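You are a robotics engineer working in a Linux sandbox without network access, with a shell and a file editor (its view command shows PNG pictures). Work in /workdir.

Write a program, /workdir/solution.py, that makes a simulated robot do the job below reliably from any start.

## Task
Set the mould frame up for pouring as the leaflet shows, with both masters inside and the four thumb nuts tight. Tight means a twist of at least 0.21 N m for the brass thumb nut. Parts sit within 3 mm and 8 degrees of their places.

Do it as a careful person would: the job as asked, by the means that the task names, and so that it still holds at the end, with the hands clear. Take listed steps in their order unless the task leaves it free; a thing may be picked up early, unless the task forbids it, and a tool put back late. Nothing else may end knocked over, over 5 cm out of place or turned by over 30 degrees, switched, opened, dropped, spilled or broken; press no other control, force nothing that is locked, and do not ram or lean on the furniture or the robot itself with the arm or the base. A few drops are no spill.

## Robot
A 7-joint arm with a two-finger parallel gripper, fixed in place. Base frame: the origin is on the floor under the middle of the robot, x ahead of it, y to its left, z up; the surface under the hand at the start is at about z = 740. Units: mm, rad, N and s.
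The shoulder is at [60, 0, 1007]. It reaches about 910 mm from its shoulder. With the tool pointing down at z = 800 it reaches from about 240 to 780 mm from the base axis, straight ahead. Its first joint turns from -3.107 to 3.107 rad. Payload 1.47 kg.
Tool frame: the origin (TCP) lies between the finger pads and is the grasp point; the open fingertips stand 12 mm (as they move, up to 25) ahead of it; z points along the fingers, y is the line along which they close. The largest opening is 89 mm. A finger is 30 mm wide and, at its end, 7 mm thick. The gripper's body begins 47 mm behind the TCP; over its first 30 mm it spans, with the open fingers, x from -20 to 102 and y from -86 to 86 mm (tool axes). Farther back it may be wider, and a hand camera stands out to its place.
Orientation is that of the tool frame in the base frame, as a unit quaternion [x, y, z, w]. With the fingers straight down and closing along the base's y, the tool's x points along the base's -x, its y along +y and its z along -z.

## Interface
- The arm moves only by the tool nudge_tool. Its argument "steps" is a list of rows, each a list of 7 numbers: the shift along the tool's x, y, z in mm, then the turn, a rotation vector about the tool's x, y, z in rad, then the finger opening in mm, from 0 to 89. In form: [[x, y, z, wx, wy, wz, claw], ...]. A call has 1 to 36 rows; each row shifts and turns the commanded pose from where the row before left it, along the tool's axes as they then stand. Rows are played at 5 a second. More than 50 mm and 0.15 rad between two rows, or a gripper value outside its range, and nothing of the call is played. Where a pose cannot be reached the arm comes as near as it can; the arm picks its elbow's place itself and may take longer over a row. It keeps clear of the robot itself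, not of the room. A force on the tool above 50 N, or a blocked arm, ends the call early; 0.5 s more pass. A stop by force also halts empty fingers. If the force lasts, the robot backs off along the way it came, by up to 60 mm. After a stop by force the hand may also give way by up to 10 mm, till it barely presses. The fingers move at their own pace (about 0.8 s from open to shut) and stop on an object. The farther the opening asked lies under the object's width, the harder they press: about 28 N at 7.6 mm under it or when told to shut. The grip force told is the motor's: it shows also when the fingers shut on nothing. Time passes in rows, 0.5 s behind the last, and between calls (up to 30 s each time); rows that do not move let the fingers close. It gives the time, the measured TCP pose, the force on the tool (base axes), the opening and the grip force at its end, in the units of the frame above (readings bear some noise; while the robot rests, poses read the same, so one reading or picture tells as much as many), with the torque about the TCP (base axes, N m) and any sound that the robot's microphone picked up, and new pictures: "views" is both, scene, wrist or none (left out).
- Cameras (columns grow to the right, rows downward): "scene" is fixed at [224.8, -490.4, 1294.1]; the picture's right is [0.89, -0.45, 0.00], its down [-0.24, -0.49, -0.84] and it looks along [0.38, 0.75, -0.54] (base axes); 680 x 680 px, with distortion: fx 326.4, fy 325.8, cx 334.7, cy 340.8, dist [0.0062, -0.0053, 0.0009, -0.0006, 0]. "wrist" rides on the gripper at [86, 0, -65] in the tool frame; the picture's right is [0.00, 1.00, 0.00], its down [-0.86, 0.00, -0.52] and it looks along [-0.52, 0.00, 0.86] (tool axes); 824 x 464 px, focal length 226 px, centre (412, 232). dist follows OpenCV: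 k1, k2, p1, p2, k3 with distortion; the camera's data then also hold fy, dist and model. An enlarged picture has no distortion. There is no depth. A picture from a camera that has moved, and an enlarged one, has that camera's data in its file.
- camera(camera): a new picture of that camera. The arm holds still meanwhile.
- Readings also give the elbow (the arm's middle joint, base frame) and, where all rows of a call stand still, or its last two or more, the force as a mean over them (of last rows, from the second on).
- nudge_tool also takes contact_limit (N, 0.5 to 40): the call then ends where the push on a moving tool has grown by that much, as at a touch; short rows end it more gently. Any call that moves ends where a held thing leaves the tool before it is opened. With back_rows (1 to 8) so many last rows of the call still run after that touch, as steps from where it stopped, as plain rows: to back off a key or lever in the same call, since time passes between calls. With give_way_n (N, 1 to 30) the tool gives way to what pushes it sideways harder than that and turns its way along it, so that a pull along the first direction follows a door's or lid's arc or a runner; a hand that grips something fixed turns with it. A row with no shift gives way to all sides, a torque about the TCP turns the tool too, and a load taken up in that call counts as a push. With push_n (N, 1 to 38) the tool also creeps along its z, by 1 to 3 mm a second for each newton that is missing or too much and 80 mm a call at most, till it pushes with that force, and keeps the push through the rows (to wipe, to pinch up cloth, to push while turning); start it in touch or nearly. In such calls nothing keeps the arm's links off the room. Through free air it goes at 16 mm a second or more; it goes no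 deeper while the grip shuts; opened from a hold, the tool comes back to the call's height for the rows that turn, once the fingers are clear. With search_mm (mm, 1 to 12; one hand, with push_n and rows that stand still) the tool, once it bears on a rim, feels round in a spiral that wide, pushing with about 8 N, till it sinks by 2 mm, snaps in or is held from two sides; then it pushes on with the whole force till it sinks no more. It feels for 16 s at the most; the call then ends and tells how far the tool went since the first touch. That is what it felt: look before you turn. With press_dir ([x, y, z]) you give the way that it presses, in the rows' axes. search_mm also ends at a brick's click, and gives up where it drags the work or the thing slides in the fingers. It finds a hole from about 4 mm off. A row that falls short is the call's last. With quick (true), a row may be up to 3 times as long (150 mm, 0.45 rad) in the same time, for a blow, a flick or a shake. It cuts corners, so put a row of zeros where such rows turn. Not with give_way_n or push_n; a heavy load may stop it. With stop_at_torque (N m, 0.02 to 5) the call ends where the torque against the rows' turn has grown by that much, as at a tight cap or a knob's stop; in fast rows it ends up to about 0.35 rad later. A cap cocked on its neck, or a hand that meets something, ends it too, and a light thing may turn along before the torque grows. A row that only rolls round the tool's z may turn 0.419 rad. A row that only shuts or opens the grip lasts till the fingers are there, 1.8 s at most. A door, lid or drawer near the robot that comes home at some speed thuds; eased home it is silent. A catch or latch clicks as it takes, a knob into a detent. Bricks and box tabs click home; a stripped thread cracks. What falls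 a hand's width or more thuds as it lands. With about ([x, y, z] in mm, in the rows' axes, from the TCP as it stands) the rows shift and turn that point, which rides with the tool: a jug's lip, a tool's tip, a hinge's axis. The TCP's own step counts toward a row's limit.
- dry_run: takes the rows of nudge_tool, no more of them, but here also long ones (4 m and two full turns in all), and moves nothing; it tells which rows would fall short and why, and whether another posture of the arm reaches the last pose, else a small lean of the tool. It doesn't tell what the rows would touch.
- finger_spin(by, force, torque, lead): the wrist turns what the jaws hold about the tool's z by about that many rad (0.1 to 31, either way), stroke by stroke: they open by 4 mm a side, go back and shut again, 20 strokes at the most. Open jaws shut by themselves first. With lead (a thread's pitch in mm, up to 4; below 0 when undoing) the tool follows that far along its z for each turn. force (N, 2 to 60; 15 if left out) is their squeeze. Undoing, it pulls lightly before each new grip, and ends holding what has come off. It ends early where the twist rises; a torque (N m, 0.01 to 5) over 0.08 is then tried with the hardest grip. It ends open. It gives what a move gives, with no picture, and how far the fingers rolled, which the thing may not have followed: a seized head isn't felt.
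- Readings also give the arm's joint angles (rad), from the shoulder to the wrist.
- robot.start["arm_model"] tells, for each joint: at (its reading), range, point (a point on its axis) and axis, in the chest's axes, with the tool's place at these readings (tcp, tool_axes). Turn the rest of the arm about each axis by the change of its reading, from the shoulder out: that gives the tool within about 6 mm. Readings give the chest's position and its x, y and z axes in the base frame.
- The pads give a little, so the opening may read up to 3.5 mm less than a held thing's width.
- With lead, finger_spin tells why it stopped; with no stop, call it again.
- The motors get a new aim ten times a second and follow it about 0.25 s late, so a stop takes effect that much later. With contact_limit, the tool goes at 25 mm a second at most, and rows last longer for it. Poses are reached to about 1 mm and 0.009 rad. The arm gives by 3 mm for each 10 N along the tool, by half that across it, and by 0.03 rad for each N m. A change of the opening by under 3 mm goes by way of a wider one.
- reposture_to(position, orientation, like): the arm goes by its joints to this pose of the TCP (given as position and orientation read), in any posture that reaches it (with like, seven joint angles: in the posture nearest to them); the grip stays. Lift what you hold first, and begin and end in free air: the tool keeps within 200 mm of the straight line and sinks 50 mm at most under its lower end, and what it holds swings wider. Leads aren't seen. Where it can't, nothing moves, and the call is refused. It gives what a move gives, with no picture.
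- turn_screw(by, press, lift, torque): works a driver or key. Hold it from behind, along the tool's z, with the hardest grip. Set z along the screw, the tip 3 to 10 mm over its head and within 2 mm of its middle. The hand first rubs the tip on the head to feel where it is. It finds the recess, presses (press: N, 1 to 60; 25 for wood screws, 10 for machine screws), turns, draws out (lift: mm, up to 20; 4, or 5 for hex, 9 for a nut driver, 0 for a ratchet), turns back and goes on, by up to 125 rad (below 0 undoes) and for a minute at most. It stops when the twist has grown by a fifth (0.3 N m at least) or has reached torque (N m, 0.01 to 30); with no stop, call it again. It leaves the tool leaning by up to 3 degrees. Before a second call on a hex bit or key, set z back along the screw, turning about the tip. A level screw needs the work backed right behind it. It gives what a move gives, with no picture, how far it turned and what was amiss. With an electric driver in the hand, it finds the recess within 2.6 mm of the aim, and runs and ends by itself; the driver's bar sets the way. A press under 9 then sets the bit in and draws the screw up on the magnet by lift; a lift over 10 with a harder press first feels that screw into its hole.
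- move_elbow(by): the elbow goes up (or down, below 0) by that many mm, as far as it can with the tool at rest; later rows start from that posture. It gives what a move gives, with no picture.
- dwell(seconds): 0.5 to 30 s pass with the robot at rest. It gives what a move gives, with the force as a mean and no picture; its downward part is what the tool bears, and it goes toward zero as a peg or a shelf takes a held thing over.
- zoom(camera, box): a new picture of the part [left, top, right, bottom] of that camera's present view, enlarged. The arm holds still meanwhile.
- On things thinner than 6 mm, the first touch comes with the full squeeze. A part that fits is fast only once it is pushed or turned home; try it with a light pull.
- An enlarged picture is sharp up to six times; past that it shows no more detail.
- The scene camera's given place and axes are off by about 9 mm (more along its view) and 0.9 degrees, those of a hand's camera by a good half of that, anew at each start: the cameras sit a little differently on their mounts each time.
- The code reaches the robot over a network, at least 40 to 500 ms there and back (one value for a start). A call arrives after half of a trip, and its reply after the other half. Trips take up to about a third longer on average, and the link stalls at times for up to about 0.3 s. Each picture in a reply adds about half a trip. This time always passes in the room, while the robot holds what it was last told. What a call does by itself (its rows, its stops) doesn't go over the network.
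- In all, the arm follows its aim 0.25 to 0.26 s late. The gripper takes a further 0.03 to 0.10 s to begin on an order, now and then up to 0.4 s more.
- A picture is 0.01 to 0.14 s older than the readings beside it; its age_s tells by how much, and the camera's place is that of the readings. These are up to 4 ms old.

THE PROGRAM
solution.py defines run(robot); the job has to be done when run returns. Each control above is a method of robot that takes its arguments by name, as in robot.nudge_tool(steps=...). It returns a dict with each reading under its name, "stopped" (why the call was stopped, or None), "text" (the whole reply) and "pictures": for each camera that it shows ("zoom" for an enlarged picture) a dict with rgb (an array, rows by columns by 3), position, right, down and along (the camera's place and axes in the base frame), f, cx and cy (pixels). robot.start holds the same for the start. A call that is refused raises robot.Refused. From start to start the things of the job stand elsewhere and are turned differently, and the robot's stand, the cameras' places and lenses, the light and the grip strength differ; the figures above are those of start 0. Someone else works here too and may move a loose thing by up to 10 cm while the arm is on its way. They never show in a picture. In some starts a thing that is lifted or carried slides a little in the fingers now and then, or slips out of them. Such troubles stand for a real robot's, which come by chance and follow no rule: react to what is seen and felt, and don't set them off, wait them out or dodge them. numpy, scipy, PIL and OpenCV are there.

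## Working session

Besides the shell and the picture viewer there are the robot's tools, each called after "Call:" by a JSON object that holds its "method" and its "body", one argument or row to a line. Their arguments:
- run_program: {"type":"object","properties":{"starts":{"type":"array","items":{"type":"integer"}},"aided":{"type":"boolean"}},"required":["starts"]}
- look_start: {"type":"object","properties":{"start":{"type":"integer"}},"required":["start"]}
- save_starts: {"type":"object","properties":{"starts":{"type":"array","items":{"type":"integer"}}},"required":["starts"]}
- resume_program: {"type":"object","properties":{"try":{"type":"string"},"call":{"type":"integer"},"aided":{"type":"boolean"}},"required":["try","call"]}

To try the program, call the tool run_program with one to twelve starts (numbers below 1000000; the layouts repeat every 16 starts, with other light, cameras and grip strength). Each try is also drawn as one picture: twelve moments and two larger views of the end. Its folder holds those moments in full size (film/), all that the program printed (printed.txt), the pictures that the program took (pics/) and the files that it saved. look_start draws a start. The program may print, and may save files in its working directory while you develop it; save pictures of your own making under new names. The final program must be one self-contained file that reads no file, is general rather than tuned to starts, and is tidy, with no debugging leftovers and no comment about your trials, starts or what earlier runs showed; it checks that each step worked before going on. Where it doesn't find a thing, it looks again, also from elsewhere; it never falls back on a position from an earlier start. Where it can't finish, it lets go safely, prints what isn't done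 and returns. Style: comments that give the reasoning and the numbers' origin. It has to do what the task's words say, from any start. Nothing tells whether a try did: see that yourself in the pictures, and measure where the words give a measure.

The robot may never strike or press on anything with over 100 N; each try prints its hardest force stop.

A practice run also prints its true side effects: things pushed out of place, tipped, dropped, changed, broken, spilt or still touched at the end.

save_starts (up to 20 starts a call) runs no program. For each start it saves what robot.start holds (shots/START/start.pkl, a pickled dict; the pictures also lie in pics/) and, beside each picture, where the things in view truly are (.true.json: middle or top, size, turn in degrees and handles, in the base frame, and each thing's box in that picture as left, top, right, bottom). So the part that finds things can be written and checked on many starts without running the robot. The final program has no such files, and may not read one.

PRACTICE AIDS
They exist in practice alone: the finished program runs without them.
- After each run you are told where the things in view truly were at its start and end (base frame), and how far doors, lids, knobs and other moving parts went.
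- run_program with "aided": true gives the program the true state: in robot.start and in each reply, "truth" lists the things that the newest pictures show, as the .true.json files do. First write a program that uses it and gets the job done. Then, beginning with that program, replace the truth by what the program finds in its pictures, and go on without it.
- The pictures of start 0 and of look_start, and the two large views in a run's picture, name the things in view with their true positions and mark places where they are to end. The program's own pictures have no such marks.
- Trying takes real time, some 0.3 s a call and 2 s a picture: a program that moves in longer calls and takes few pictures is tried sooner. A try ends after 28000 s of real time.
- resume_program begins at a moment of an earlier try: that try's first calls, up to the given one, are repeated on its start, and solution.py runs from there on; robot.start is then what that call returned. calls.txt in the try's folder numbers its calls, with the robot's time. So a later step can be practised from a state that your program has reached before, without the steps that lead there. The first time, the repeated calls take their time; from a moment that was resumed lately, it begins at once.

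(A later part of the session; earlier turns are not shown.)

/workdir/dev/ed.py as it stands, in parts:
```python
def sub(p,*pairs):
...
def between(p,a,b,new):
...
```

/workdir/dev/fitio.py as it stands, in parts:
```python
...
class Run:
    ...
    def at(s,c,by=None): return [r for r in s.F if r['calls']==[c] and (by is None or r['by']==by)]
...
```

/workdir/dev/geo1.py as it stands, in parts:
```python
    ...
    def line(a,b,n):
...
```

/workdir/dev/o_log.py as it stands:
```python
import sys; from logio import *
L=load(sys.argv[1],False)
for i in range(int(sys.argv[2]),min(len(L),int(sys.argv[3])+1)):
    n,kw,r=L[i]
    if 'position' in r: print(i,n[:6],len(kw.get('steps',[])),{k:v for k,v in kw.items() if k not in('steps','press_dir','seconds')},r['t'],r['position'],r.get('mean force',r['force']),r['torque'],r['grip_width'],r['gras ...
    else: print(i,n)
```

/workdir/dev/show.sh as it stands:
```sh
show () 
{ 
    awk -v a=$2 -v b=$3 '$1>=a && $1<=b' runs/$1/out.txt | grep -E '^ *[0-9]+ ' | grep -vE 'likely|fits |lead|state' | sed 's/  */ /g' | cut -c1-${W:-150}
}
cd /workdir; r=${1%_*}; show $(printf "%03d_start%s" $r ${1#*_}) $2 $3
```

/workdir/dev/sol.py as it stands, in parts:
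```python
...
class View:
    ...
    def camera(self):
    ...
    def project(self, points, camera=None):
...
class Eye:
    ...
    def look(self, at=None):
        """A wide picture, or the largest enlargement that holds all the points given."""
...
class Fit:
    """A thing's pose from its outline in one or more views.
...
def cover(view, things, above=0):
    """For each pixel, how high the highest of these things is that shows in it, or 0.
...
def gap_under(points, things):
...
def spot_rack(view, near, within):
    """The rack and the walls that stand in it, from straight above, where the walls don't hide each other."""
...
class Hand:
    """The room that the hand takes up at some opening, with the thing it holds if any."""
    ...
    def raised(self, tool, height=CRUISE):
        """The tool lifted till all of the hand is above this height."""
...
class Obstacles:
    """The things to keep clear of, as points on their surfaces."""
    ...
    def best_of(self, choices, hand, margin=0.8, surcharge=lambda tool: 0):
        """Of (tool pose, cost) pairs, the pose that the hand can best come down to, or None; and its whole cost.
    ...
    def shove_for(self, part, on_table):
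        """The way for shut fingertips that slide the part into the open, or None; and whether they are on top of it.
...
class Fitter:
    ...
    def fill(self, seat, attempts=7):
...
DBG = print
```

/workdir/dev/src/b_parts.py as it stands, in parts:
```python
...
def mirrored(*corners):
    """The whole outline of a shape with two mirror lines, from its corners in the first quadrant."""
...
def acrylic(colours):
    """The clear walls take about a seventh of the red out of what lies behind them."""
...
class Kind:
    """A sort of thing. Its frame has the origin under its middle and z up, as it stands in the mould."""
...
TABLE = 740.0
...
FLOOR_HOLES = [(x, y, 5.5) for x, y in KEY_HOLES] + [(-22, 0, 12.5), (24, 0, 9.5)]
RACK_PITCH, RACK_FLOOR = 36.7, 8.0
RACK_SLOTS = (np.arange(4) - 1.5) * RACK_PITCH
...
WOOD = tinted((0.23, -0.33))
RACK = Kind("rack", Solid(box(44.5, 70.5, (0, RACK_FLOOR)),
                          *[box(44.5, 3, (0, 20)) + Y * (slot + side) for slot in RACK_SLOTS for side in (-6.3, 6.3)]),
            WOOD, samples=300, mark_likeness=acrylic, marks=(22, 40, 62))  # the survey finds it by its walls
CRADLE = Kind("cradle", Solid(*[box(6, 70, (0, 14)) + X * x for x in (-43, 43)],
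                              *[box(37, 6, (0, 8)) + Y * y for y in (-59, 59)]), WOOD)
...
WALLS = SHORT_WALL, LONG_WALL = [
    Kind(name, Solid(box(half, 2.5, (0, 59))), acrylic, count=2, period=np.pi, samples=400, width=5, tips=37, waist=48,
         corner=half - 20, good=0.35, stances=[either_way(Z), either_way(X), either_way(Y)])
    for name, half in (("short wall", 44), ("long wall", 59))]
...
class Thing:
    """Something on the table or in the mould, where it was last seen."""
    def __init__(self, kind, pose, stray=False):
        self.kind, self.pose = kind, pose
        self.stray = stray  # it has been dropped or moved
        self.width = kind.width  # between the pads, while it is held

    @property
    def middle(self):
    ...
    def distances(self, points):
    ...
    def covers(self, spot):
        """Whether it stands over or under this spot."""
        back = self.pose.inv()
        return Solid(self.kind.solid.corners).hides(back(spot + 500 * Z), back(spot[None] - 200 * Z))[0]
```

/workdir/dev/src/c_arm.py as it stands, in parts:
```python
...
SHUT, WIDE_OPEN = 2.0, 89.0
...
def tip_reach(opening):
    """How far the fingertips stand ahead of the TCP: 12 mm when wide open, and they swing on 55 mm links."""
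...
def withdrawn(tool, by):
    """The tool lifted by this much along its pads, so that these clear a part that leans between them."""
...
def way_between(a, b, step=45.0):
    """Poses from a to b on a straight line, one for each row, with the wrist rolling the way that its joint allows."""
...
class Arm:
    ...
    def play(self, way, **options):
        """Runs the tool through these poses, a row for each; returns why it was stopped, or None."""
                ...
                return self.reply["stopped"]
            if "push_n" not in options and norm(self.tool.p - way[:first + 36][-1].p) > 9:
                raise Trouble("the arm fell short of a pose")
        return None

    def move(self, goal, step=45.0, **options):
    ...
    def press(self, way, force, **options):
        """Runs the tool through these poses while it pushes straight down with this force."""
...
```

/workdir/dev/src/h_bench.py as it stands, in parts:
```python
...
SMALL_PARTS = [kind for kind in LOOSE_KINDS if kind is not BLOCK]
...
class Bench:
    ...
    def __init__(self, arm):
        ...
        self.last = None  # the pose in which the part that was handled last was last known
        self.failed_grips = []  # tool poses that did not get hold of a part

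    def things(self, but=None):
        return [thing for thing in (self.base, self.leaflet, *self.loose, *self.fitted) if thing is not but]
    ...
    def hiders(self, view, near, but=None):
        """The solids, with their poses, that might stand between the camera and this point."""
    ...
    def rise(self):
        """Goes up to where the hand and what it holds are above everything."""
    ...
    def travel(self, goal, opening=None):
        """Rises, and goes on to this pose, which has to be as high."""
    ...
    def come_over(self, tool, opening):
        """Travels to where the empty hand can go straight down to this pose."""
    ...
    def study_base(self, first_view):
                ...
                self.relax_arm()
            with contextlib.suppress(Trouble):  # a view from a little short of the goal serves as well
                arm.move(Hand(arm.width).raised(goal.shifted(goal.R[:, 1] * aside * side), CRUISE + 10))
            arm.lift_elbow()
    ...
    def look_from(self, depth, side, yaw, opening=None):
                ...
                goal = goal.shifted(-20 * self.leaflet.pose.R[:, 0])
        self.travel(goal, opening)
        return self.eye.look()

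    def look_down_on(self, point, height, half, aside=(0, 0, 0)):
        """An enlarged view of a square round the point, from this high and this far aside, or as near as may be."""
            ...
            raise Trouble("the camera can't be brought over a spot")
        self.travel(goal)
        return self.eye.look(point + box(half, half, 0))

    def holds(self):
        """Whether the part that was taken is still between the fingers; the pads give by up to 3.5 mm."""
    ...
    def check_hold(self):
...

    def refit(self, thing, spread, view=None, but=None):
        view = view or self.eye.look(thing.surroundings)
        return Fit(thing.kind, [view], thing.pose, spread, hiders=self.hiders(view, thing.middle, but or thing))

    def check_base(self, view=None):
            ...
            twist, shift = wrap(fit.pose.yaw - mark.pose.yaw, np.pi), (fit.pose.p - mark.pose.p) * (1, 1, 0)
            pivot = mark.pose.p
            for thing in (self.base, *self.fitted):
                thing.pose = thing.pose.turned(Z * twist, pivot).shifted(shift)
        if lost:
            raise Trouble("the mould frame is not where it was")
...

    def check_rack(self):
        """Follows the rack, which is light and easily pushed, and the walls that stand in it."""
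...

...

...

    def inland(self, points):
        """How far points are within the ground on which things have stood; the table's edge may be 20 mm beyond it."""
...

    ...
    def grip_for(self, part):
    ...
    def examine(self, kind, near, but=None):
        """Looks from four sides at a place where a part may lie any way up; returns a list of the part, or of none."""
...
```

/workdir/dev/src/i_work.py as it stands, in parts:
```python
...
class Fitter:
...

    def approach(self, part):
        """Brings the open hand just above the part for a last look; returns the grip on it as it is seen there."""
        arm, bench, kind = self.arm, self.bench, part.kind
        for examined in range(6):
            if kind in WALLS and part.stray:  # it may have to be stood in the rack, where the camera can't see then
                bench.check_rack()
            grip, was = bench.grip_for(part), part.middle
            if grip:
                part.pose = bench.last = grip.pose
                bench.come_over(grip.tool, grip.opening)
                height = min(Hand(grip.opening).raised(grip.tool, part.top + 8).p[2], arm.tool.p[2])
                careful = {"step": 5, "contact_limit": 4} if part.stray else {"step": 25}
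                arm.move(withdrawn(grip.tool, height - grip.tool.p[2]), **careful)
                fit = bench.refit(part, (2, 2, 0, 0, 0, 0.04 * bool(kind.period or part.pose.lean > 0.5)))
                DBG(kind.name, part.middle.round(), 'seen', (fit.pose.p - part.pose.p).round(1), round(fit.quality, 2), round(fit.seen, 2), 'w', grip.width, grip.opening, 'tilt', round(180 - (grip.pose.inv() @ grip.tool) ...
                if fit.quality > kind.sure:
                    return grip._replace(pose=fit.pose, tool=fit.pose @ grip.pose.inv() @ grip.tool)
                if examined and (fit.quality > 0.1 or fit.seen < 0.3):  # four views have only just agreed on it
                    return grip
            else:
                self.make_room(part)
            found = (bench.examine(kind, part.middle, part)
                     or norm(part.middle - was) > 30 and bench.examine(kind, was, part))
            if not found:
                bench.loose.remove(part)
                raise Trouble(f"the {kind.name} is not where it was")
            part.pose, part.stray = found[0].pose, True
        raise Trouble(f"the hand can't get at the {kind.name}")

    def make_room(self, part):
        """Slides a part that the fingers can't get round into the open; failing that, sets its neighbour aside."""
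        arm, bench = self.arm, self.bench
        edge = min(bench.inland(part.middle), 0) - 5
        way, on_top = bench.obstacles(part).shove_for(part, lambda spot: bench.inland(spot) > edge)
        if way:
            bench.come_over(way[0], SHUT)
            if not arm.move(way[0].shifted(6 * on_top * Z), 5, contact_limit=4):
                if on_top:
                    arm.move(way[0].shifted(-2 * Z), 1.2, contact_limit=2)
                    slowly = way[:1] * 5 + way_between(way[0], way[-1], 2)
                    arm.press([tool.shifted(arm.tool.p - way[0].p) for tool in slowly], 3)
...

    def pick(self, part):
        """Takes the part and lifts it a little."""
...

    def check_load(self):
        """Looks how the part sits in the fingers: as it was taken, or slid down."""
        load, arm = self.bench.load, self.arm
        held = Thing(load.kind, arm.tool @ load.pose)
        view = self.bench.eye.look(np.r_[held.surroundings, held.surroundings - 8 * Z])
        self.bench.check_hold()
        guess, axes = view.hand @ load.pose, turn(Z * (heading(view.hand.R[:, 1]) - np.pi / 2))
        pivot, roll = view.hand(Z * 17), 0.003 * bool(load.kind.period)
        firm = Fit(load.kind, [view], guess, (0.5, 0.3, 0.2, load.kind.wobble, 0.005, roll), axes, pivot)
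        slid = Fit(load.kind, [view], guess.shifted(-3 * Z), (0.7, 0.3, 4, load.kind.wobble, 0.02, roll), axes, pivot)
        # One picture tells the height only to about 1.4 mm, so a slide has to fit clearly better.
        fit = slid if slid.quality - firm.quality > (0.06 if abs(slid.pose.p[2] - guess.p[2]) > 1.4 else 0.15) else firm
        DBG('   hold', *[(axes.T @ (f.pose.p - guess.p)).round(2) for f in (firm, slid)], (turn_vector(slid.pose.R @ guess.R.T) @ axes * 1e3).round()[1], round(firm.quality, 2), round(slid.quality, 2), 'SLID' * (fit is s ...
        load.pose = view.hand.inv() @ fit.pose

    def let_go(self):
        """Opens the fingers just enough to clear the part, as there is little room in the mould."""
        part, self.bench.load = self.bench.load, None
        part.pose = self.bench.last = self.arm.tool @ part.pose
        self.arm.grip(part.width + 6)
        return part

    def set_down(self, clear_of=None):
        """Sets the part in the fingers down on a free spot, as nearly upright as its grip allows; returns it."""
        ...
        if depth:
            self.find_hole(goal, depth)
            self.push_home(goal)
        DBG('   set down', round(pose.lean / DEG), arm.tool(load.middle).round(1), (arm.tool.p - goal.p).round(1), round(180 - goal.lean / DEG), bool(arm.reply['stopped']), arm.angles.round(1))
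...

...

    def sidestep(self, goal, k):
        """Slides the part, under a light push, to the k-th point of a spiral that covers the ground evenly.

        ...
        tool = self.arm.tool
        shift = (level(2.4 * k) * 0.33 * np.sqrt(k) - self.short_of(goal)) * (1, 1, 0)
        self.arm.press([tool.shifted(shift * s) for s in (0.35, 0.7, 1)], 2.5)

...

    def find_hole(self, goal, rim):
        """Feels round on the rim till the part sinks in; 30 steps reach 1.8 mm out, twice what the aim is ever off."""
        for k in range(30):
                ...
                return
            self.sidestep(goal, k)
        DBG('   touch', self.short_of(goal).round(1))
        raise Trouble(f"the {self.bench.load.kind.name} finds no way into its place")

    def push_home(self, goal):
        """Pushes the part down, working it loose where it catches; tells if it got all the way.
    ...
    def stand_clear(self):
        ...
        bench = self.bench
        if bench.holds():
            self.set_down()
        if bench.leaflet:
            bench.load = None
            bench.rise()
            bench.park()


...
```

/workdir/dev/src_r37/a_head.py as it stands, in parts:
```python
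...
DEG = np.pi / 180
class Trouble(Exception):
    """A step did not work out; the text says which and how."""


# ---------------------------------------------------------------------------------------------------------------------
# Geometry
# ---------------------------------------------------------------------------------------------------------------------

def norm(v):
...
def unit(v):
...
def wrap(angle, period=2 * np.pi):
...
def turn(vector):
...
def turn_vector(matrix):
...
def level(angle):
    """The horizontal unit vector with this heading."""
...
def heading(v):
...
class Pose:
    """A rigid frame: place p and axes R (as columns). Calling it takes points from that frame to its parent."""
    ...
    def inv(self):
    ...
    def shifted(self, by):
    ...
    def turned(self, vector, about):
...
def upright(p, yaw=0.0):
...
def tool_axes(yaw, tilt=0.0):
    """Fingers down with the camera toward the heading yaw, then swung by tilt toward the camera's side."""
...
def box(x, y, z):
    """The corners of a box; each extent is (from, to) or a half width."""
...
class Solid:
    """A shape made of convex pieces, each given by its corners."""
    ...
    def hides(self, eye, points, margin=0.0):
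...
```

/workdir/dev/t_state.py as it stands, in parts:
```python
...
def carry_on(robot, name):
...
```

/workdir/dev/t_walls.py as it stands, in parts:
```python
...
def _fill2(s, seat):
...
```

```bash
cd /workdir/dev; cp -r src src_r41; cat > _e.py <<'E'
from ed import *
sub('src/a_head.py',('''    """A step did not work out; the text says which and how."""
''','''    """A step did not work out; the text says which and how."""


class FellShort(Trouble):
    """The arm has come only part of the way, without touching anything."""
'''))
sub('src/c_arm.py',('''            if "push_n" not in options and norm(self.tool.p - way[:first + 36][-1].p) > 9:
                raise Trouble("the arm fell short of a pose")
''','''            # Right after the elbow has been moved, a way may end some 10 mm off even though it is within reach.
            allowed = 9 if "out of reach" in self.reply["text"] else 25
            if "push_n" not in options and norm(self.tool.p - way[:first + 36][-1].p) > allowed:
                raise FellShort("the arm fell short of a pose")
'''))
sub('src/b_parts.py',('''        self.stray = stray  # it has been dropped or moved
''','''        self.stray = stray  # it has been dropped or moved
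        self.stuck = []  # directions in which it would not slide from where it lies
'''),('''        return Solid(self.kind.solid.corners).hides(back(spot + 500 * Z), back(spot[None] - 200 * Z))[0]
''','''        return Solid(self.kind.solid.corners).hides(back(spot + 500 * Z), back(spot[None] - 200 * Z))[0]


def move_together(things, pose):
    """Gives the first thing this pose; the others go along with it."""
    change = pose @ things[0].pose.inv()
    for thing in things:
        thing.pose = change @ thing.pose
'''))
between('src/h_bench.py','    def check_rack(self):','    def inland(','''    def rack_and_walls(self):
        """The rack, if it has been found, followed by the walls that stand in it."""
        racks = [thing for thing in self.loose if thing.kind is RACK]
        return racks + [thing for rack in racks for thing in self.loose if thing.kind in WALLS
                        and abs(thing.pose.R[:, 1] @ rack.pose.R[:, 1]) > 0.985 and rack.covers(thing.middle)]

    def check_rack(self):
        """Follows the rack, which is light and easily pushed, and the walls that stand in it."""
        def support(guess):
            move_together(group, guess)
            return shown[cover(view, group) > 0].sum()

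        group = self.rack_and_walls()
        for rack in group[:1]:
            view = self.look_down_on(rack.middle, 230, 160)
            colours = cv2.GaussianBlur(view.rgb, (0, 0), 1) * self.eye.gains
            others = cover(view, [thing for thing in self.loose + self.fitted if thing not in group])
            shown = (np.maximum(WOOD(colours), acrylic(colours)) - 0.5) * (others == 0)
            for found in spot_rack(view, rack.pose.p, 110)[:1]:  # its ribs alone may put it a slot off
                pose = upright(found.pose.p, rack.pose.yaw + wrap(found.pose.yaw - rack.pose.yaw, np.pi))
                was, pose = rack.pose, max([rack.pose] + [pose @ Pose(Y * k * RACK_PITCH) for k in (0, -1, 1)], key=support)
                move_together(group, Fit(RACK, [view], pose, (1, 1, 0, 0, 0, 0.015)).pose)
                DBG('   rack', (pose.p - was.p).round(1), (rack.pose.p - pose.p).round(1))

''')
sub('src/h_bench.py',('''            pivot = mark.pose.p
            for thing in (self.base, *self.fitted):
                thing.pose = thing.pose.turned(Z * twist, pivot).shifted(shift)
''','''            move_together([self.base, *self.fitted], self.base.pose.turned(Z * twist, mark.pose.p).shifted(shift))
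'''),
('''        self.travel(goal, opening)
        return self.eye.look()
''','''        with contextlib.suppress(FellShort):  # a view from a little short of the goal serves as well
            self.travel(goal, opening)
        return self.eye.look()
'''),
('''        self.travel(goal)
        return self.eye.look(point''','''        with contextlib.suppress(FellShort):
            self.travel(goal)
        return self.eye.look(point'''),
('''            with contextlib.suppress(Trouble):  # a view from a little short of the goal serves as well
                arm.move(Hand''','''            with contextlib.suppress(Trouble):  # any view serves, even if it is not the one that was meant
                arm.move(Hand'''),
('''        self.failed_grips = []  # tool poses that did not get hold of a part
''','''        self.failed_grips = []  # tool poses that did not get hold of a part
        self.rack_slid = np.zeros(3)  # how far the rack has been slid out of the way
'''))
between('src/i_work.py','    def approach(self, part):','    def pick(','''    def approach(self, part):
        """Brings the open hand just above the part for a last look; returns the grip on it as it is seen there."""
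        arm, bench, kind = self.arm, self.bench, part.kind
        for examined in range(6):
            if kind in WALLS and part.stray:  # it may have to be stood in the rack, where the camera can't see then
                bench.check_rack()
            grip, was = bench.grip_for(part), part.middle
            if grip:
                part.pose = bench.last = grip.pose
                bench.come_over(grip.tool, grip.opening)
                height = min(Hand(grip.opening).raised(grip.tool, part.top + 8).p[2], arm.tool.p[2])
                careful = {"step": 5, "contact_limit": 4} if part.stray else {"step": 25}
                arm.move(withdrawn(grip.tool, height - grip.tool.p[2]), **careful)
                fit = self.last_look(part)
                DBG(kind.name, part.middle.round(), 'seen', (fit.pose.p - part.pose.p).round(1), round(fit.quality, 2), round(fit.seen, 2), 'w', grip.width, grip.opening, 'tilt', round(180 - (grip.pose.inv() @ grip.tool).lean / DEG), round(180 - grip.tool.lean / DEG), 'gap', bench.obstacles(part).gaps(Hand(grip.opening), grip.tool)[1:].min().round(1))
                if fit.quality > kind.sure:
                    return grip._replace(pose=fit.pose, tool=fit.pose @ grip.pose.inv() @ grip.tool)
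                if examined and (fit.quality > 0.1 or fit.seen < 0.3):  # four views have only just agreed on it
                    return grip
            elif not (self.slide_rack(part) or self.shove(part)):
                self.clear_neighbour(part)
            meant = part.middle - was
            found = bench.examine(kind, part.middle, part) or norm(meant) > 30 and bench.examine(kind, was, part)
            if not found:
                bench.loose.remove(part)
                raise Trouble(f"the {kind.name} is not where it was")
            part.pose, part.stray = found[0].pose, True
            part.stuck = part.stuck + [unit(meant)] if norm(part.middle - was) < 6 else []
        raise Trouble(f"the hand can't get at the {kind.name}")

    def last_look(self, part):
        """Fits the part anew. A wall that stands on its end in the rack keeps its place, but leans by up to 0.13 rad."""
        pose = part.pose
        if part in self.bench.rack_and_walls() and pose.lean > 1:
            return self.bench.refit(part, (2, 0.4, 0, 0.06, 0, 0.005), pivot=np.r_[part.middle[:2], TABLE + RACK_FLOOR],
                                    axes=turn(Z * heading(pose.R[:, 2])))
        return self.bench.refit(part, (2, 2, 0, 0, 0, 0.04 * bool(part.kind.period or pose.lean > 0.5)))

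    def slide_rack(self, part):
        """Slides the rack aside by a pair of its ribs, if the hand then gets at the part; tells if it has done so.

        It stays within 40 mm of its own place, where the task allows 50.
        """
        def blocked(start):
            end = start.shifted(shift)
            return 0 if obstacles.best_of([(end, 0)], hand)[0] else np.inf

        arm, bench, group, hand = self.arm, self.bench, self.bench.rack_and_walls(), Hand(RACK.width + 10)
        if not group or group[0].covers(part.middle) or group[0].distances(part.skin).min() > 80:
            return False
        rack, pose = group[0], group[0].pose
        others = [thing for thing in bench.things(part) if thing not in group]
        for berth in (-X, Y, -Y, unit(Y - X), unit(-Y - X), 0 * X):
            shift = bench.leaflet.pose.R @ berth * 40 - bench.rack_slid
            there = np.concatenate([thing.skin for thing in group]) + shift
            if (norm(shift) < 20 or bench.inland(rack.middle + shift) < 20 or gap_under(there + 3 * Z, others) < 2
                    or part.distances(there).min() < 2):
                continue
            ribs = [(pose @ Pose((x, slot, RACK.tips + tip_reach(RACK.width)), tool_axes(yaw)), abs(slot) / 100)
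                    for x, slot, yaw in itertools.product((-30, 0, 30), RACK_SLOTS, (0, np.pi))]
            obstacles = Obstacles(others, bench.leaflet.pose)
            tool, _ = bench.obstacles(rack).best_of(ribs, hand, 2, blocked)
            move_together(group, pose.shifted(shift))
            helps = tool and bench.grip_for(part)
            move_together(group, pose)
            if helps:
                bench.come_over(tool, RACK.width + 10)
                if not arm.move(tool, 5, contact_limit=4):
                    arm.grip(RACK.width - 9)
                    arm.move(tool.shifted(shift), 3, contact_limit=6)
                    arm.grip(RACK.width + 10)
                shift = (arm.tool.p - tool.p) * (1, 1, 0)
                DBG('   SLIDES RACK', shift.round(), (arm.tool.p - tool.p)[2].round(1))
                move_together(group, pose.shifted(shift))
                bench.rack_slid = bench.rack_slid + shift
                return norm(shift) > 5
        return False

    def shove(self, part):
        """Slides a part that the fingers can't get round into the open; tells if there was a way to try."""
        def allowed(spot):
            return bench.inland(spot) > edge and all(unit(spot - part.middle) @ way < 0.85 for way in part.stuck)

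        arm, bench = self.arm, self.bench
        edge = min(bench.inland(part.middle), 0) - 5
        way, on_top = bench.obstacles(part).shove_for(part, allowed)
        if way:
            bench.come_over(way[0], SHUT)
            if not arm.move(way[0].shifted(6 * on_top * Z), 5, contact_limit=4):
                if on_top:
                    arm.move(way[0].shifted(-2 * Z), 1.2, contact_limit=2)
                    slowly = way[:1] * 5 + way_between(way[0], way[-1], 2)
                    arm.press([tool.shifted(arm.tool.p - way[0].p) for tool in slowly], 3)
                else:
                    arm.play(way, contact_limit=3)
                DBG('   DRAGS', part.kind.name, on_top, (way[-1].p - way[0].p).round(), round(wrap(way[-1].yaw - way[0].yaw) / DEG), (arm.tool.p - way[0].p).round(1), round(180 - way[0].lean / DEG), bool(arm.reply['stopped']))
            reached = min(way[1:], key=lambda tool: norm((tool.p - arm.tool.p)[:2]))
            part.pose = bench.last = reached @ way[0].inv() @ part.pose
        return bool(way)

    def clear_neighbour(self, part):
        """Sets the small part that stands nearest to this one aside."""
        bench = self.bench
        gaps = {other: other.distances(part.skin).min() for other in bench.loose
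                if other.kind in SMALL_PARTS and other is not part}
        neighbour = next((other for other in sorted(gaps, key=gaps.get) if gaps[other] < 45 and bench.grip_for(other)),
                         None)
        if not neighbour:
            raise Trouble(f"the hand can't get at the {part.kind.name}")
        DBG('   MAKES ROOM', neighbour.kind.name)
        self.pick(neighbour)
        self.set_down(clear_of=part)

''')
between('src/i_work.py','    def check_load(self):','    def let_go(','''    def check_load(self):
        """Looks how the part sits in the fingers: as it was taken, slid down a little, or slid far and askew."""
        load, arm, kind = self.bench.load, self.arm, self.bench.load.kind
        held = Thing(kind, arm.tool @ load.pose)
        view = self.bench.eye.look(np.r_[held.surroundings, held.surroundings - 10 * Z])
        self.bench.check_hold()
        guess, axes = view.hand @ load.pose, turn(Z * (heading(view.hand.R[:, 1]) - np.pi / 2))
        pivot, roll = view.hand(Z * 17), 0.003 * bool(kind.period)
        fit = Fit(kind, [view], guess, (0.5, 0.3, 0.2, kind.wobble, 0.005, roll), axes, pivot)
        for down, aside, slide, swing in ((3, 0.7, 4, 0.02), (12, 1.5, 6, 0.08)):
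            slid = Fit(kind, [view], guess.shifted(-down * Z), (aside, 0.3, slide, kind.wobble, swing, roll), axes, pivot)
            DBG('   hold', *[(axes.T @ (f.pose.p - guess.p)).round(2) for f in (fit, slid)], (turn_vector(slid.pose.R @ guess.R.T) @ axes * 1e3).round()[1], round(fit.quality, 2), round(slid.quality, 2), 'SLID' * bool(slid.quality - fit.quality > (0.06 if abs(slid.pose.p[2] - fit.pose.p[2]) > 1.4 else 0.15)))
            # One picture tells the height only to about 1.4 mm, so a slide has to fit clearly better.
            if slid.quality - fit.quality > (0.06 if abs(slid.pose.p[2] - fit.pose.p[2]) > 1.4 else 0.15):
                fit = slid
            if fit.quality > 0.8:
                break
        load.pose = view.hand.inv() @ fit.pose

''')
sub('src/i_work.py',
('''            self.find_hole(goal, depth)
            self.push_home(goal)''','''            self.find_hole(goal, depth, 5.5)  # taking a wall out may have shifted the rack; its ribs are 6 mm wide
            self.push_home(goal)'''),
('''    def sidestep(self, goal, k):''','''    def sidestep(self, goal, k, spacing=0.33):'''),
('''level(2.4 * k) * 0.33 * np.sqrt(k)''','''level(2.4 * k) * spacing * np.sqrt(k)'''),
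('''    def find_hole(self, goal, rim):
        """Feels round on the rim till the part sinks in; 30 steps reach 1.8 mm out, twice what the aim is ever off."""''',
'''    def find_hole(self, goal, rim, within=1.8):
        """Feels round on the rim till the part sinks in; in the mould, the aim is off by half that far at most."""'''),
('''                return
            self.sidestep(goal, k)
        DBG('   touch',''','''                return
            self.sidestep(goal, k, within / np.sqrt(30))
        DBG('   touch','''),
('''        if bench.holds():
            self.set_down()
        if bench.leaflet:''','''        for clear_of in [None] + bench.rack_and_walls()[:1]:  # a wall that won't go into the rack goes on the table
            with contextlib.suppress(Trouble):
                if bench.holds():
                    self.set_down(clear_of)
        if bench.leaflet:'''),
('''            bench.load = None
            bench.rise()''','''            bench.rise()'''))
sub('src/h_bench.py',('''    def refit(self, thing, spread, view=None, but=None):
        view = view or self.eye.look(thing.surroundings)
        return Fit(thing.kind, [view], thing.pose, spread, hiders=self.hiders(view, thing.middle, but or thing))''',
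'''    def refit(self, thing, spread, view=None, **about):
        view = view or self.eye.look(thing.surroundings)
        return Fit(thing.kind, [view], thing.pose, spread, hiders=self.hiders(view, thing.middle, thing), **about)'''))
sub('src/b_parts.py',('''            WOOD, samples=300, mark_likeness=acrylic, marks=(22, 40, 62))  # the survey finds it by its walls''',
'''            WOOD, samples=300, width=18.6, tips=10.5,  # it is taken by a pair of ribs
            mark_likeness=acrylic, marks=(22, 40, 62))  # the survey finds it by its walls'''))
E
python3 _e.py; grep -n "refit(" src/*.py | cut -c1-140; ./build.sh dev/t_drop.py dev/t_walls.py; cat t_tmp.py; grep -n "text" <(python3 - <<'E'
from logio import *
L=load('41_10',False); print('text', [l for l in L[243][2]['text'].split('\n') if 'reach' in l]); print('text',[l for l in L[239][2]['text'].split('\n') if 'reach' in l])
E
); ls ../runs/041_start0/state* ../runs/041_start5/state* ../runs/041_start6/state* ../runs/041_start13/state* | sed 's/.*start//' | tr '\n' ' '
```

```text
src/h_bench.py:183:    def refit(self, thing, spread, view=None, **about):
src/i_work.py:86:            return self.bench.refit(part, (2, 0.4, 0, 0.06, 0, 0.005), pivot=np.r_[part.middle[:2], TABLE + RACK_FLOOR],
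src/i_work.py:88:        return self.bench.refit(part, (2, 2, 0, 0, 0, 0.04 * bool(part.kind.period or pose.lean > 0.5)))
src/i_work.py:414:        fit = bench.refit(part, (0.6, 0.6, 3 if seat.felt_home else 6, cant, cant, 0.02 * bool(kind.period)), view)
src/i_work.py:442:            fit = bench.refit(seat.part, (0.6, 0.6, 0, 0, 0, 0), view)
2479 solution.py
def run(robot):
    import glob, pickle
    # pick the saved state of this start by the base's true place
    w = carry_on(robot, open('/workdir/dev/state.txt').read().split()[0]); finish(w, int(open('/workdir/dev/state.txt').read().split()[1]))
1:text ["out of reach, approached as far as the arm can: row 7 (row 7: the arm would meet the robot's body; short by 10.0 mm and 0.14 rad)"]
2:text []
0/state105.pkl 0/state141.pkl 0/state174.pkl 0/state222.pkl 0/state250.pkl 0/state278.pkl 0/state304.pkl 0/state331.pkl 0/state356.pkl 0/state383.pkl 0/state438.pkl 0/state465.pkl 0/state525.pkl 0/state680.pkl 0/state822.pkl 13/state122.pkl 13/state148.pkl 13/state175.pkl 13/state200.pkl 13/state225.pkl 13/state253.pkl 13/state280.pkl 13/state306.pkl 13/state333.pkl 13/state419.pkl 13/state484.pkl 13/state95.pkl 5/state1030.pkl 5/state111.pkl 5/state136.pkl 5/state171.pkl 5/state195.pkl 5/state222.pkl 5/state246.pkl 5/state273.pkl 5/state301.pkl 5/state326.pkl 5/state374.pkl 5/state433.pkl 5/state534.pkl 5/state592.pkl 5/state811.pkl 6/state128.pkl 6/state154.pkl 6/state190.pkl 6/state218.pkl 6/state244.pkl 6/state272.pkl 6/state298.pkl 6/state324.pkl 6/state393.pkl 6/state450.pkl 6/state480.pkl 6/state540.pkl 6/state574.pkl 6/state634.pkl 6/state99.pkl 
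```

```bash
cd /workdir/dev; python3 - <<'E'
from ed import *
sub('src/i_work.py',("(-X, Y, -Y, unit(Y - X), unit(-Y - X), 0 * X)","(-Y, Y, -X, unit(-Y - X), unit(Y - X), 0 * X)"))
E
echo "041_start0/state525.pkl 1" > state.txt; ./build.sh dev/t_state.py dev/t_tmp.py
```

```text
2458 solution.py
```

Call:
{"method": "resume_program", "body": {
  "try": "041_start0",
  "call": 525,
  "aided": true
}}

```text
start 0: the program ran to its end; ended at 1911 s after 619 calls; force stops 0; side effects: none; picture: runs/042_start0/film.png
truly, at the start (base frame, mm): mould frame base middle [435.0, 274.0, 788.0], turned -53.0 degrees; toadstool master middle [262.0, 209.0, 762.0], turned -45.0 degrees; acorn master middle [318.0, 188.0, 762.0], turned 17.0 degrees; blue register key middle [219.0, 302.0, 751.0], turned -161.0 degrees; blue register key middle [789.0, 85.0, 751.0], turned 173.0 degrees; blue register key middle [384.0, 116.0, 751.0], turned -151.0 degrees; blue register key middle [675.0, 112.0, 751.0], turned -26.0 degrees; slotted corner post middle [299.0, 251.0, 770.0], turned 47.0 degrees; slotted corner post middle [180.0, 354.0, 770.0], turned 156.0 degrees; slotted corner post middle [234.0, 508.0, 770.0], turned 26.0 degrees; slotted corner post middle [364.0, 160.0, 770.0], turned 47.0 degrees; short acrylic wall middle [516.0, 116.0, 778.0], turned -49.0 degrees; short acrylic wall middle [543.0, 140.0, 778.0], turned -49.0 degrees; long acrylic wall middle [571.0, 165.0, 778.0], turned -49.0 degrees; long acrylic wall middle [599.0, 189.0, 778.0], turned -49.0 degrees; teal top plate middle [300.0, 409.0, 758.0], turned -45.0 degrees
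truly, at the end (base frame, mm): mould frame base middle [435.0, 274.0, 788.0], turned -53.0 degrees; blue register key middle [436.0, 225.0, 768.0], turned 93.0 degrees; slotted corner post middle [435.0, 193.0, 787.0], turned 127.0 degrees; slotted corner post middle [515.0, 253.0, 787.0], turned -145.0 degrees; short acrylic wall middle [489.0, 194.0, 756.0], turned 129.0 degrees; long acrylic wall middle [588.0, 163.0, 777.0], turned -49.0 degrees; long acrylic wall middle [614.0, 186.0, 778.0], turned -50.0 degrees; teal top plate middle [300.0, 409.0, 758.0], turned -45.0 degrees; brass thumb nut middle [504.0, 41.0, 747.0], turned -106.0 degrees; brass thumb nut middle [450.0, 98.0, 747.0], turned -60.0 degrees; brass thumb nut middle [703.0, 81.0, 747.0], turned -118.0 degrees; brass thumb nut middle [598.0, 35.0, 747.0], turned -42.0 degrees; teal toddler t-shirt middle [873.0, -233.0, 773.0], its own corners (two of the hem, then the upper outer ends) [[861.0, -268.0, 747.0], [805.0, -234.0, 742.0], [799.0, -216.0, 741.0], [951.0, -218.0, 741.0]], the middle of its top edge [838.0, -223.0, 781.0], 21% lying open; folded teal t-shirt middle [1084.0, -459.0, 790.0], turned -45.0 degrees; folded teal t-shirt middle [1083.0, -460.0, 770.0], turned -44.0 degrees; folded teal t-shirt middle [1091.0, -462.0, 750.0], turned -46.0 degrees
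solution.py:75: RuntimeWarning: overflow encountered in matmul
  return Pose(self(other.p), self.R @ other.R)
solution.py:72: RuntimeWarning: invalid value encountered in matmul
  return np.asarray(points, float) @ self.R.T + self.p
solution.py:78: RuntimeWarning: invalid value encountered in matmul
  return Pose(-self.p @ self.R, self.R.T)
solution.py:75: RuntimeWarning: invalid value encountered in matmul
  return Pose(self(other.p), self.R @ other.R)
, line 1637, in look_down_on
    raise Trouble("the camera can't be brought over a spot")
<run_path>.Trouble: the camera can't be brought over a spot

7 troubles
```

```bash
cd /workdir/dev; python3 - <<'E'
from ed import *
sub('src/b_parts.py',('''    """Gives the first thing this pose; the others go along with it."""
    change = pose @ things[0].pose.inv()
''','''    """Slides the first thing, which stands upright, to this pose; the others go along with it."""
    change = upright(pose.p, pose.yaw - things[0].pose.yaw) @ Pose(-things[0].pose.p)
'''))
E
./show.sh 42_0 0 200 | head -30; ./build.sh dev/t_state.py dev/t_tmp.py
```

```text
 4 SLIDES RACK [-1. -0. 0.] 1.6
 9 DRAGS short wall True [ 0. -5. 0.] 0 [-0.4 -4.4 -2.5] 0 False
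 22 examined short wall [484. 203. 740.] [484.9 207.4 760.5] 87 0.81 0.81 0.86
 25 rack 0.66 [2. 1. 0.] 132.0
 25 rack [2.2 0.8 0. ] [ 0.4 -0.7 0. ]
 27 SLIDES RACK [ 1. -2. 0.] 1.6
 32 DRAGS short wall True [ 4. -4. 0.] 0 [ 3.6 -3.8 -2.7] 0 False
 45 examined short wall [488. 204. 740.] [486.7 206.2 759.8] 92 0.85 0.85 0.9
 48 rack 0.66 [1. 1. 0.] 132.0
 48 rack [0.8 0.8 0. ] [ 0.4 -0.4 0. ]
 50 SLIDES RACK [-0. 2. 0.] 1.7
 55 DRAGS short wall True [5. 0. 0.] 0 [ 5. -0.2 -2.2] 0 False
 68 examined short wall [492. 206. 740.] [490.3 205.3 758.7] 88 0.84 0.84 0.81
 71 rack 0.67 [ 1. -2. 0.] 132.0
 71 rack [ 0.8 -2.2 0. ] [ 0.6 -0.5 0. ]
 73 SLIDES RACK [ 1. -0. 0.] 1.6
 78 DRAGS short wall True [-7. -7. 0.] 0 [-5.9 -7.4 -1.7] 0 False
 91 examined short wall [483. 198. 740.] [484.1 197.7 758.2] 90 0.84 0.84 0.93
 94 rack 0.65 [-1. 1. 0.] 132.0
 94 rack [-0.8 0.8 0. ] [ 0.3 -0.8 0. ]
 96 SLIDES RACK [1. 1. 0.] 1.6
 101 DRAGS short wall True [4. 4. 0.] 0 [ 5.3 3.1 -1.7] 0 False
 115 examined short wall [488. 201. 740.] [487.9 199.3 757.6] 90 0.86 0.86 0.83
 118 rack 0.66 [ 1. -1. 0.] 132.0
 118 rack [ 0.8 -0.8 0. ] [-0.4 -0.8 0. ]
 123 SLIDES RACK [ 3. -3. 0.] 0.4
 128 DRAGS short wall True [ 1. -5. 0.] 0 [ 1.8 -4.5 -1.8] 0 False
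 142 examined short wall [489. 194. 740.] [489. 194.3 756.5] 91 0.85 0.85 0.96
 142 TROUBLE the hand can't get at the short wall | 2.7
 159 survey lacks [] 12
2458 solution.py
```

```bash
cd /workdir/dev; OMP_NUM_THREADS=1 python3 o_log.py 42_0 117 122 | cut -c1-200; ./show.sh 42_0 159 700 | grep -E 'SLIDES' | head; OMP_NUM_THREADS=1 python3 o_log.py 42_0 1 2 | cut -c1-200;
```

```text
117 nudge_ 4 {} 1011.4 [519.9, 111.1, 886.1] [-0.7, 0.1, -0.2] [0.0, 0.03, -0.02] 28.8 0.0  
118 nudge_ 23 {'contact_limit': 4} 1016.5 [522.1, 113.6, 777.0] [-1.3, -0.4, 2.8] [0.02, -0.02, 0.02] 28.8 0.1  
119 nudge_ 1 {} 1017.5 [522.6, 113.5, 777.0] [-0.03, -0.44, 2.27] [-0.01, -0.07, 0.04] 21.4 27.8  
120 nudge_ 14 {'contact_limit': 6} 1018.8 [525.5, 108.0, 777.0] [0.2, -0.8, 3.2] [0.02, -0.05, -0.02] 20.8 28.1 stopped in row 4: the force on the tool changed by as much a 
121 nudge_ 1 {} 1019.8 [524.3, 108.4, 775.9] [-0.41, -0.39, 0.56] [0.01, 0.03, 0.05] 28.6 0.1  
122 nudge_ 5 {} 1022.8 [524.5, 108.8, 885.4] [0.3, 0.4, -0.2] [0.0, -0.04, -0.01] 28.6 0.1  
1 nudge_ 2 {} 684.8 [517.3, 116.6, 885.5] [0.3, -0.6, -0.1] [0.05, -0.02, 0.0] 28.3 0.0  
2 nudge_ 23 {'contact_limit': 4} 690.4 [515.5, 115.4, 777.1] [0.2, 0.9, -0.1] [-0.01, 0.02, -0.02] 28.3 0.0 stopped in row 23: the force on the tool changed by as much  
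```

```bash
cd /workdir/dev; cat > _a.py <<'E'
from fitio import *
R=Run('41_6'); ims=[]
for c in (685,):
    r=[r for r in R.at(c) if r['kind']=='RACK'][0]; v=R.view(c); P=Pose(*r['pose'])
    print('cam in rack',P.inv()(v.camera.p).round())
    for z in (20,):
        ys=np.arange(-80,80,0.125); xs=np.arange(20,55,0.125)
        pts=P(ys[None,:,None]*S.Y+xs[:,None,None]*S.X+z*S.Z)
        im=np.clip(v.colours(v.project(pts),0.3)*1.3,0,255).astype(np.uint8)[:,:,::-1].copy()
        for s in S.RACK_SLOTS:
            for d in (-9.3,-3.3,3.3,9.3): x=int((s+d+80)*8); cv2.line(im,(x,0),(x,60),(0,0,255),1)
            for d in (-11,11): x=int((s+d+80)*8); cv2.line(im,(x,60),(x,120),(0,255,0),1)
        ims.append(im)
cv2.imwrite('/tmp/m.png',np.concatenate(ims))
E
OMP_NUM_THREADS=1 python3 _a.py
```

```text
cam in rack [  3.  -3. 239.]
```

View /tmp/m.png

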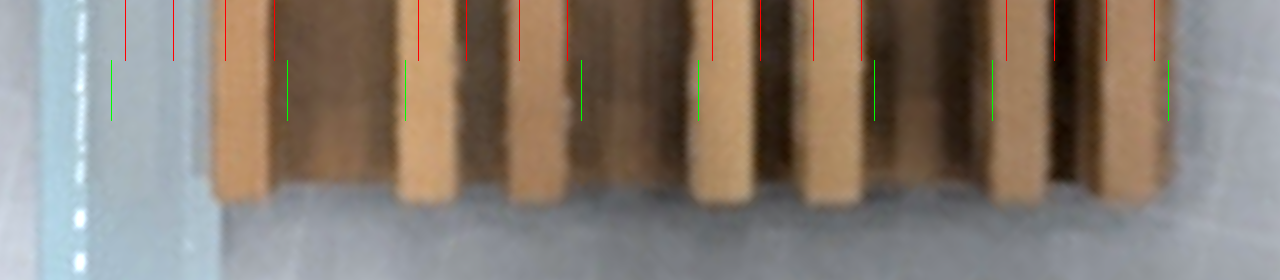

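```bash
cd /workdir/dev; grep -n "^def rim" -A16 src/b_parts.py src/a_head.py | cut -d- -f3- ; grep -n "^def on_rack" -A6 src/f_find.py; python3 - <<'E'
from ed import *
between('src/b_parts.py','RACK = Kind(','CRADLE = Kind','''RACK = Kind("rack", Solid(box(45, 70.5, (0, RACK_FLOOR)), *[box(45, 3.6, (0, 20)) + Y * rib for rib in RACK_RIBS]),
            WOOD, rim=rim(20, 12, [np.array(mirrored((45, 3.6))) + (0, rib) for rib in RACK_RIBS], spacing=4),
            distinct=0.0, width=21, tips=14.5,  # it is taken by a pair of ribs
            mark_likeness=acrylic, marks=(22, 40, 62))  # the survey finds it by its walls
''')
sub('src/b_parts.py',('RACK_PITCH, RACK_FLOOR = 36.7, 8.0','RACK_PITCH, RACK_FLOOR = 37.0, 8.0'),
('''* RACK_PITCH
''','''* RACK_PITCH
RACK_RIBS = [slot + side for slot in RACK_SLOTS for side in (-6.8, 6.8)]
'''))
sub('src/i_work.py',("its ribs are 6 mm wide","its ribs are 7 mm wide"))
E
sed -i 's/RACK.width + 10/RACK.width + 8/' src/i_work.py; ./build.sh dev/t_state.py dev/t_tmp.py
cat > _a.py <<'E'
from fitio import *
ims=[]
for run in ('41_6','41_13','41_3','41_10','41_11'):
  R=Run(run)
  for r in [r for r in R.F if r['kind']=='RACK'][-3:]:
    c=r['calls'][0]; v=R.view(c); f=R.fit(r,spread=(1.5,1.5,0,0,0,0.015)); P=f.pose
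    print(run,c,round(r['quality'],2),round(f.quality,2),(Pose(*r['pose']).inv()@P).p.round(1),round((P.yaw-Pose(*r['pose']).yaw)*1e3),P.p.round(1),round(P.yaw*1e3))
    ys=np.arange(-80,80,0.125); xs=np.arange(-50,50,2.)
    pts=P(ys[None,:,None]*S.Y+xs[:,None,None]*S.X+20*S.Z)
    im=np.clip(v.colours(v.project(pts),0.3)*1.3,0,255).astype(np.uint8)[:,:,::-1].copy()
    for s in S.RACK_RIBS:
        for d in (-3.6,3.6): x=int((s+d+80)*8); cv2.line(im,(x,0),(x,8),(0,0,255),1); cv2.line(im,(x,42),(x,50),(0,0,255),1)
    ims.append(im)
cv2.imwrite('/tmp/m.png',np.concatenate(ims))
E
OMP_NUM_THREADS=1 python3 _a.py
```

```text
src/b_parts.py:37:def rim(height, depth, outlines=(), holes=(), spacing=3.0):
    """Points along the edges of a level face, the way out of the face at each, and how deep its side walls go.

    An outline is a list of corners with the face on its left; a hole is (x, y, radius).
    """
    points, outward = [], []
    for corners in outlines:
        corners = np.array([(*corner, height) for corner in corners], float)
        for a, b in zip(corners, np.roll(corners, -1, 0)):
            n = max(2, int(norm(b - a) / spacing))
            points += [a + (b - a) * (i + 1) / (n + 1) for i in range(n)]
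            outward += [np.cross(unit(b - a), Z)] * n
    for x, y, radius in holes:
        n = max(16, int(2 * np.pi * radius / spacing))
        for angle in np.arange(n) * 2 * np.pi / n:
            points.append((x, y, height) + radius * level(angle))
            outward.append(-level(angle))
288:def on_rack(points):
289-    x, y = points[..., 0], points[..., 1]
290-    return (abs(x) < 44.5) & (abs(y) < 70.5) & (abs(y[..., None] - RACK_SLOTS).min(-1) > 3)
291-
292-
293-def spot_rack(view, near, within):
294-    """The rack and the walls that stand in it, from straight above, where the walls don't hide each other."""
2459 solution.py
41_6 660 0.46 0.63 [ 0.2 -1.4  0. ] 0 [ 452.2 -241.2  740. ] 1803
41_6 685 0.6 0.84 [ 0.2 -1.3  0. ] 0 [ 451.6 -241.2  740. ] 1799
41_6 761 0.57 0.84 [-0.1  1.   0. ] 2 [ 450.9 -241.6  740. ] 1803
41_13 511 0.43 0.59 [-0.1 -0.   0. ] -1 [ 453.5 -303.4  740. ] 1826
41_13 532 0.43 0.59 [-0.1 -0.2  0. ] 0 [ 453.8 -303.5  740. ] 1826
41_13 554 0.25 0.41 [ 0.1 -0.8  0. ] 3 [ 417.6 -313.2  740. ] 1826
41_3 874 0.7 0.87 [0.  1.2 0. ] 2 [466.5 232.8 740. ] 2361
41_3 893 0.67 0.85 [-0.1  1.3  0. ] -1 [466.5 232.8 740. ] 2361
41_3 918 0.59 0.71 [ 0.1 -0.9  0. ] -1 [467.7 233.4 740. ] 2363
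41_10 548 0.45 0.62 [ 0.1 -0.2  0. ] 2 [491.5 212.9 740. ] 2460
41_10 573 0.3 0.49 [0.2 0.2 0. ] 1 [492.  212.8 740. ] 2460
41_10 661 0.47 0.78 [ 0.1 -1.3  0. ] -1 [496.7 218.5 740. ] 2467
41_11 390 0.43 0.66 [ 0.4 -1.4  0. ] 0 [558.   68.9 740. ] 2198
41_11 416 0.27 0.4 [0.2 0.  0. ] 1 [558.3  68.7 740. ] 2198
41_11 502 0.45 0.75 [ 0.3 -1.6  0. ] 0 [563.   72.1 740. ] 2205
```

View /tmp/m.png

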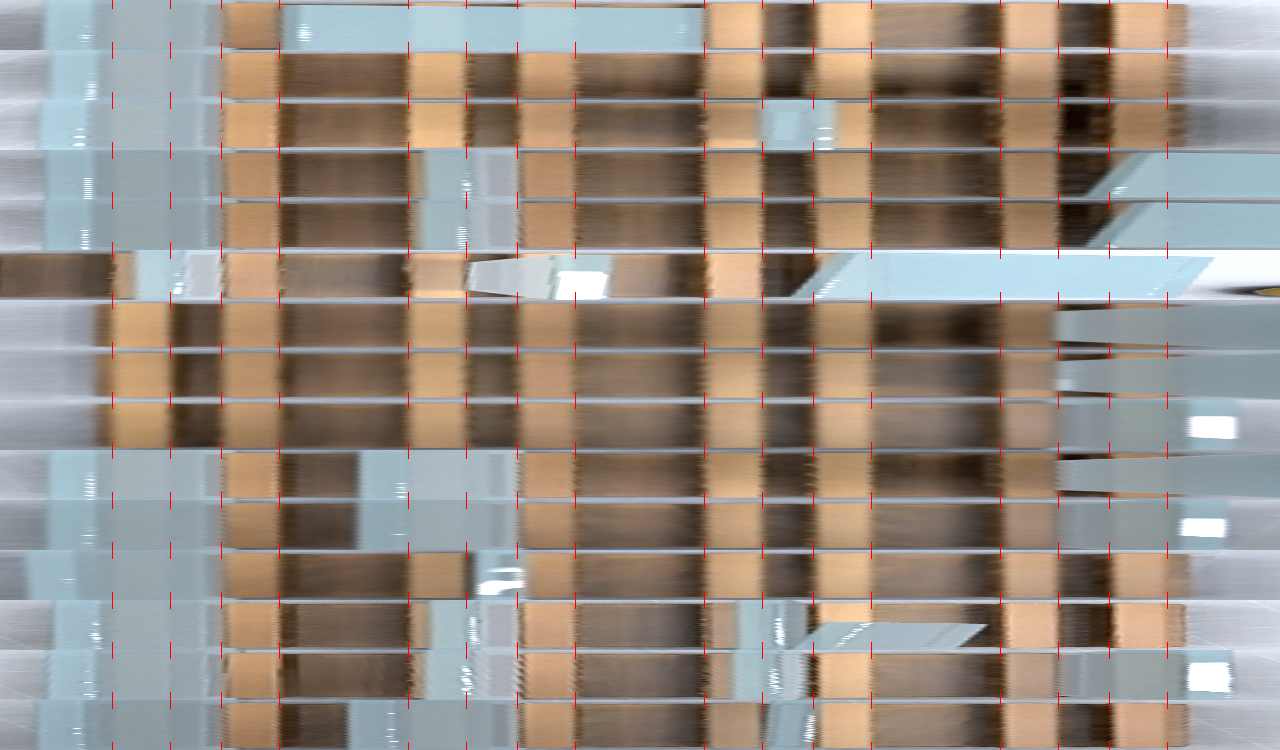

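```bash
cd /workdir/dev; sed -i 's/Fit(RACK, \[view\], pose, (1, 1, 0/Fit(RACK, [view], pose, (1.5, 1.5, 0/' src/h_bench.py; sed -i 's/(abs(x) < 44.5) \& (abs(y) < 70.5)/(abs(x) < 45) \& (abs(y) < 70.5)/' src/f_find.py; cat > t_tmp.py <<'E'
def run(robot):
    a = open('/workdir/dev/state.txt').read().split()
    w = carry_on(robot, a[0])
    for t in w.bench.loose:
        if t.kind in WALLS and t not in w.bench.rack_and_walls(): t.stray = True
    for seat in [s for s in w.seats if not s.done][:int(a[1])]: w.fill(seat, 2)
E
./build.sh dev/t_state.py dev/t_tmp.py
```

```text
2461 solution.py
```

Call:
{"method": "resume_program", "body": {
  "try": "041_start0",
  "call": 525,
  "aided": true
}}

```text
start 0: the program ran to its end; ended at 969 s after 175 calls; force stops 0; side effects: none; picture: runs/043_start0/film.png
truly, at the start (base frame, mm): mould frame base middle [435.0, 274.0, 788.0], turned -53.0 degrees; toadstool master middle [262.0, 209.0, 762.0], turned -45.0 degrees; acorn master middle [318.0, 188.0, 762.0], turned 17.0 degrees; blue register key middle [219.0, 302.0, 751.0], turned -161.0 degrees; blue register key middle [789.0, 85.0, 751.0], turned 173.0 degrees; blue register key middle [384.0, 116.0, 751.0], turned -151.0 degrees; blue register key middle [675.0, 112.0, 751.0], turned -26.0 degrees; slotted corner post middle [299.0, 251.0, 770.0], turned 47.0 degrees; slotted corner post middle [180.0, 354.0, 770.0], turned 156.0 degrees; slotted corner post middle [234.0, 508.0, 770.0], turned 26.0 degrees; slotted corner post middle [364.0, 160.0, 770.0], turned 47.0 degrees; short acrylic wall middle [516.0, 116.0, 778.0], turned -49.0 degrees; short acrylic wall middle [543.0, 140.0, 778.0], turned -49.0 degrees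; long acrylic wall middle [571.0, 165.0, 778.0], turned -49.0 degrees; long acrylic wall middle [599.0, 189.0, 778.0], turned -49.0 degrees; teal top plate middle [300.0, 409.0, 758.0], turned -45.0 degrees
truly, at the end (base frame, mm): mould frame base middle [436.0, 274.0, 788.0], turned -53.0 degrees; toadstool master middle [422.0, 292.0, 779.0], turned -138.0 degrees; acorn master middle [450.0, 255.0, 779.0], turned 83.0 degrees; blue register key middle [388.0, 288.0, 768.0], turned 116.0 degrees; blue register key middle [484.0, 260.0, 768.0], turned 112.0 degrees; blue register key middle [436.0, 324.0, 768.0], turned -165.0 degrees; blue register key middle [436.0, 225.0, 768.0], turned 94.0 degrees; slotted corner post middle [437.0, 356.0, 787.0], turned 128.0 degrees; slotted corner post middle [435.0, 192.0, 787.0], turned 126.0 degrees; slotted corner post middle [515.0, 253.0, 787.0], turned -143.0 degrees; slotted corner post middle [357.0, 296.0, 787.0], turned 35.0 degrees; short acrylic wall middle [398.0, 326.0, 787.0], turned 37.0 degrees; short acrylic wall middle [475.0, 223.0, 787.0], turned -143.0 degrees; long acrylic wall middle [599.0, 136.0, 778.0], turned -49.0 degrees; long acrylic wall middle [628.0, 161.0, 778.0], turned -49.0 degrees; teal top plate middle [300.0, 409.0, 758.0], turned -45.0 degrees
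0 troubles
```

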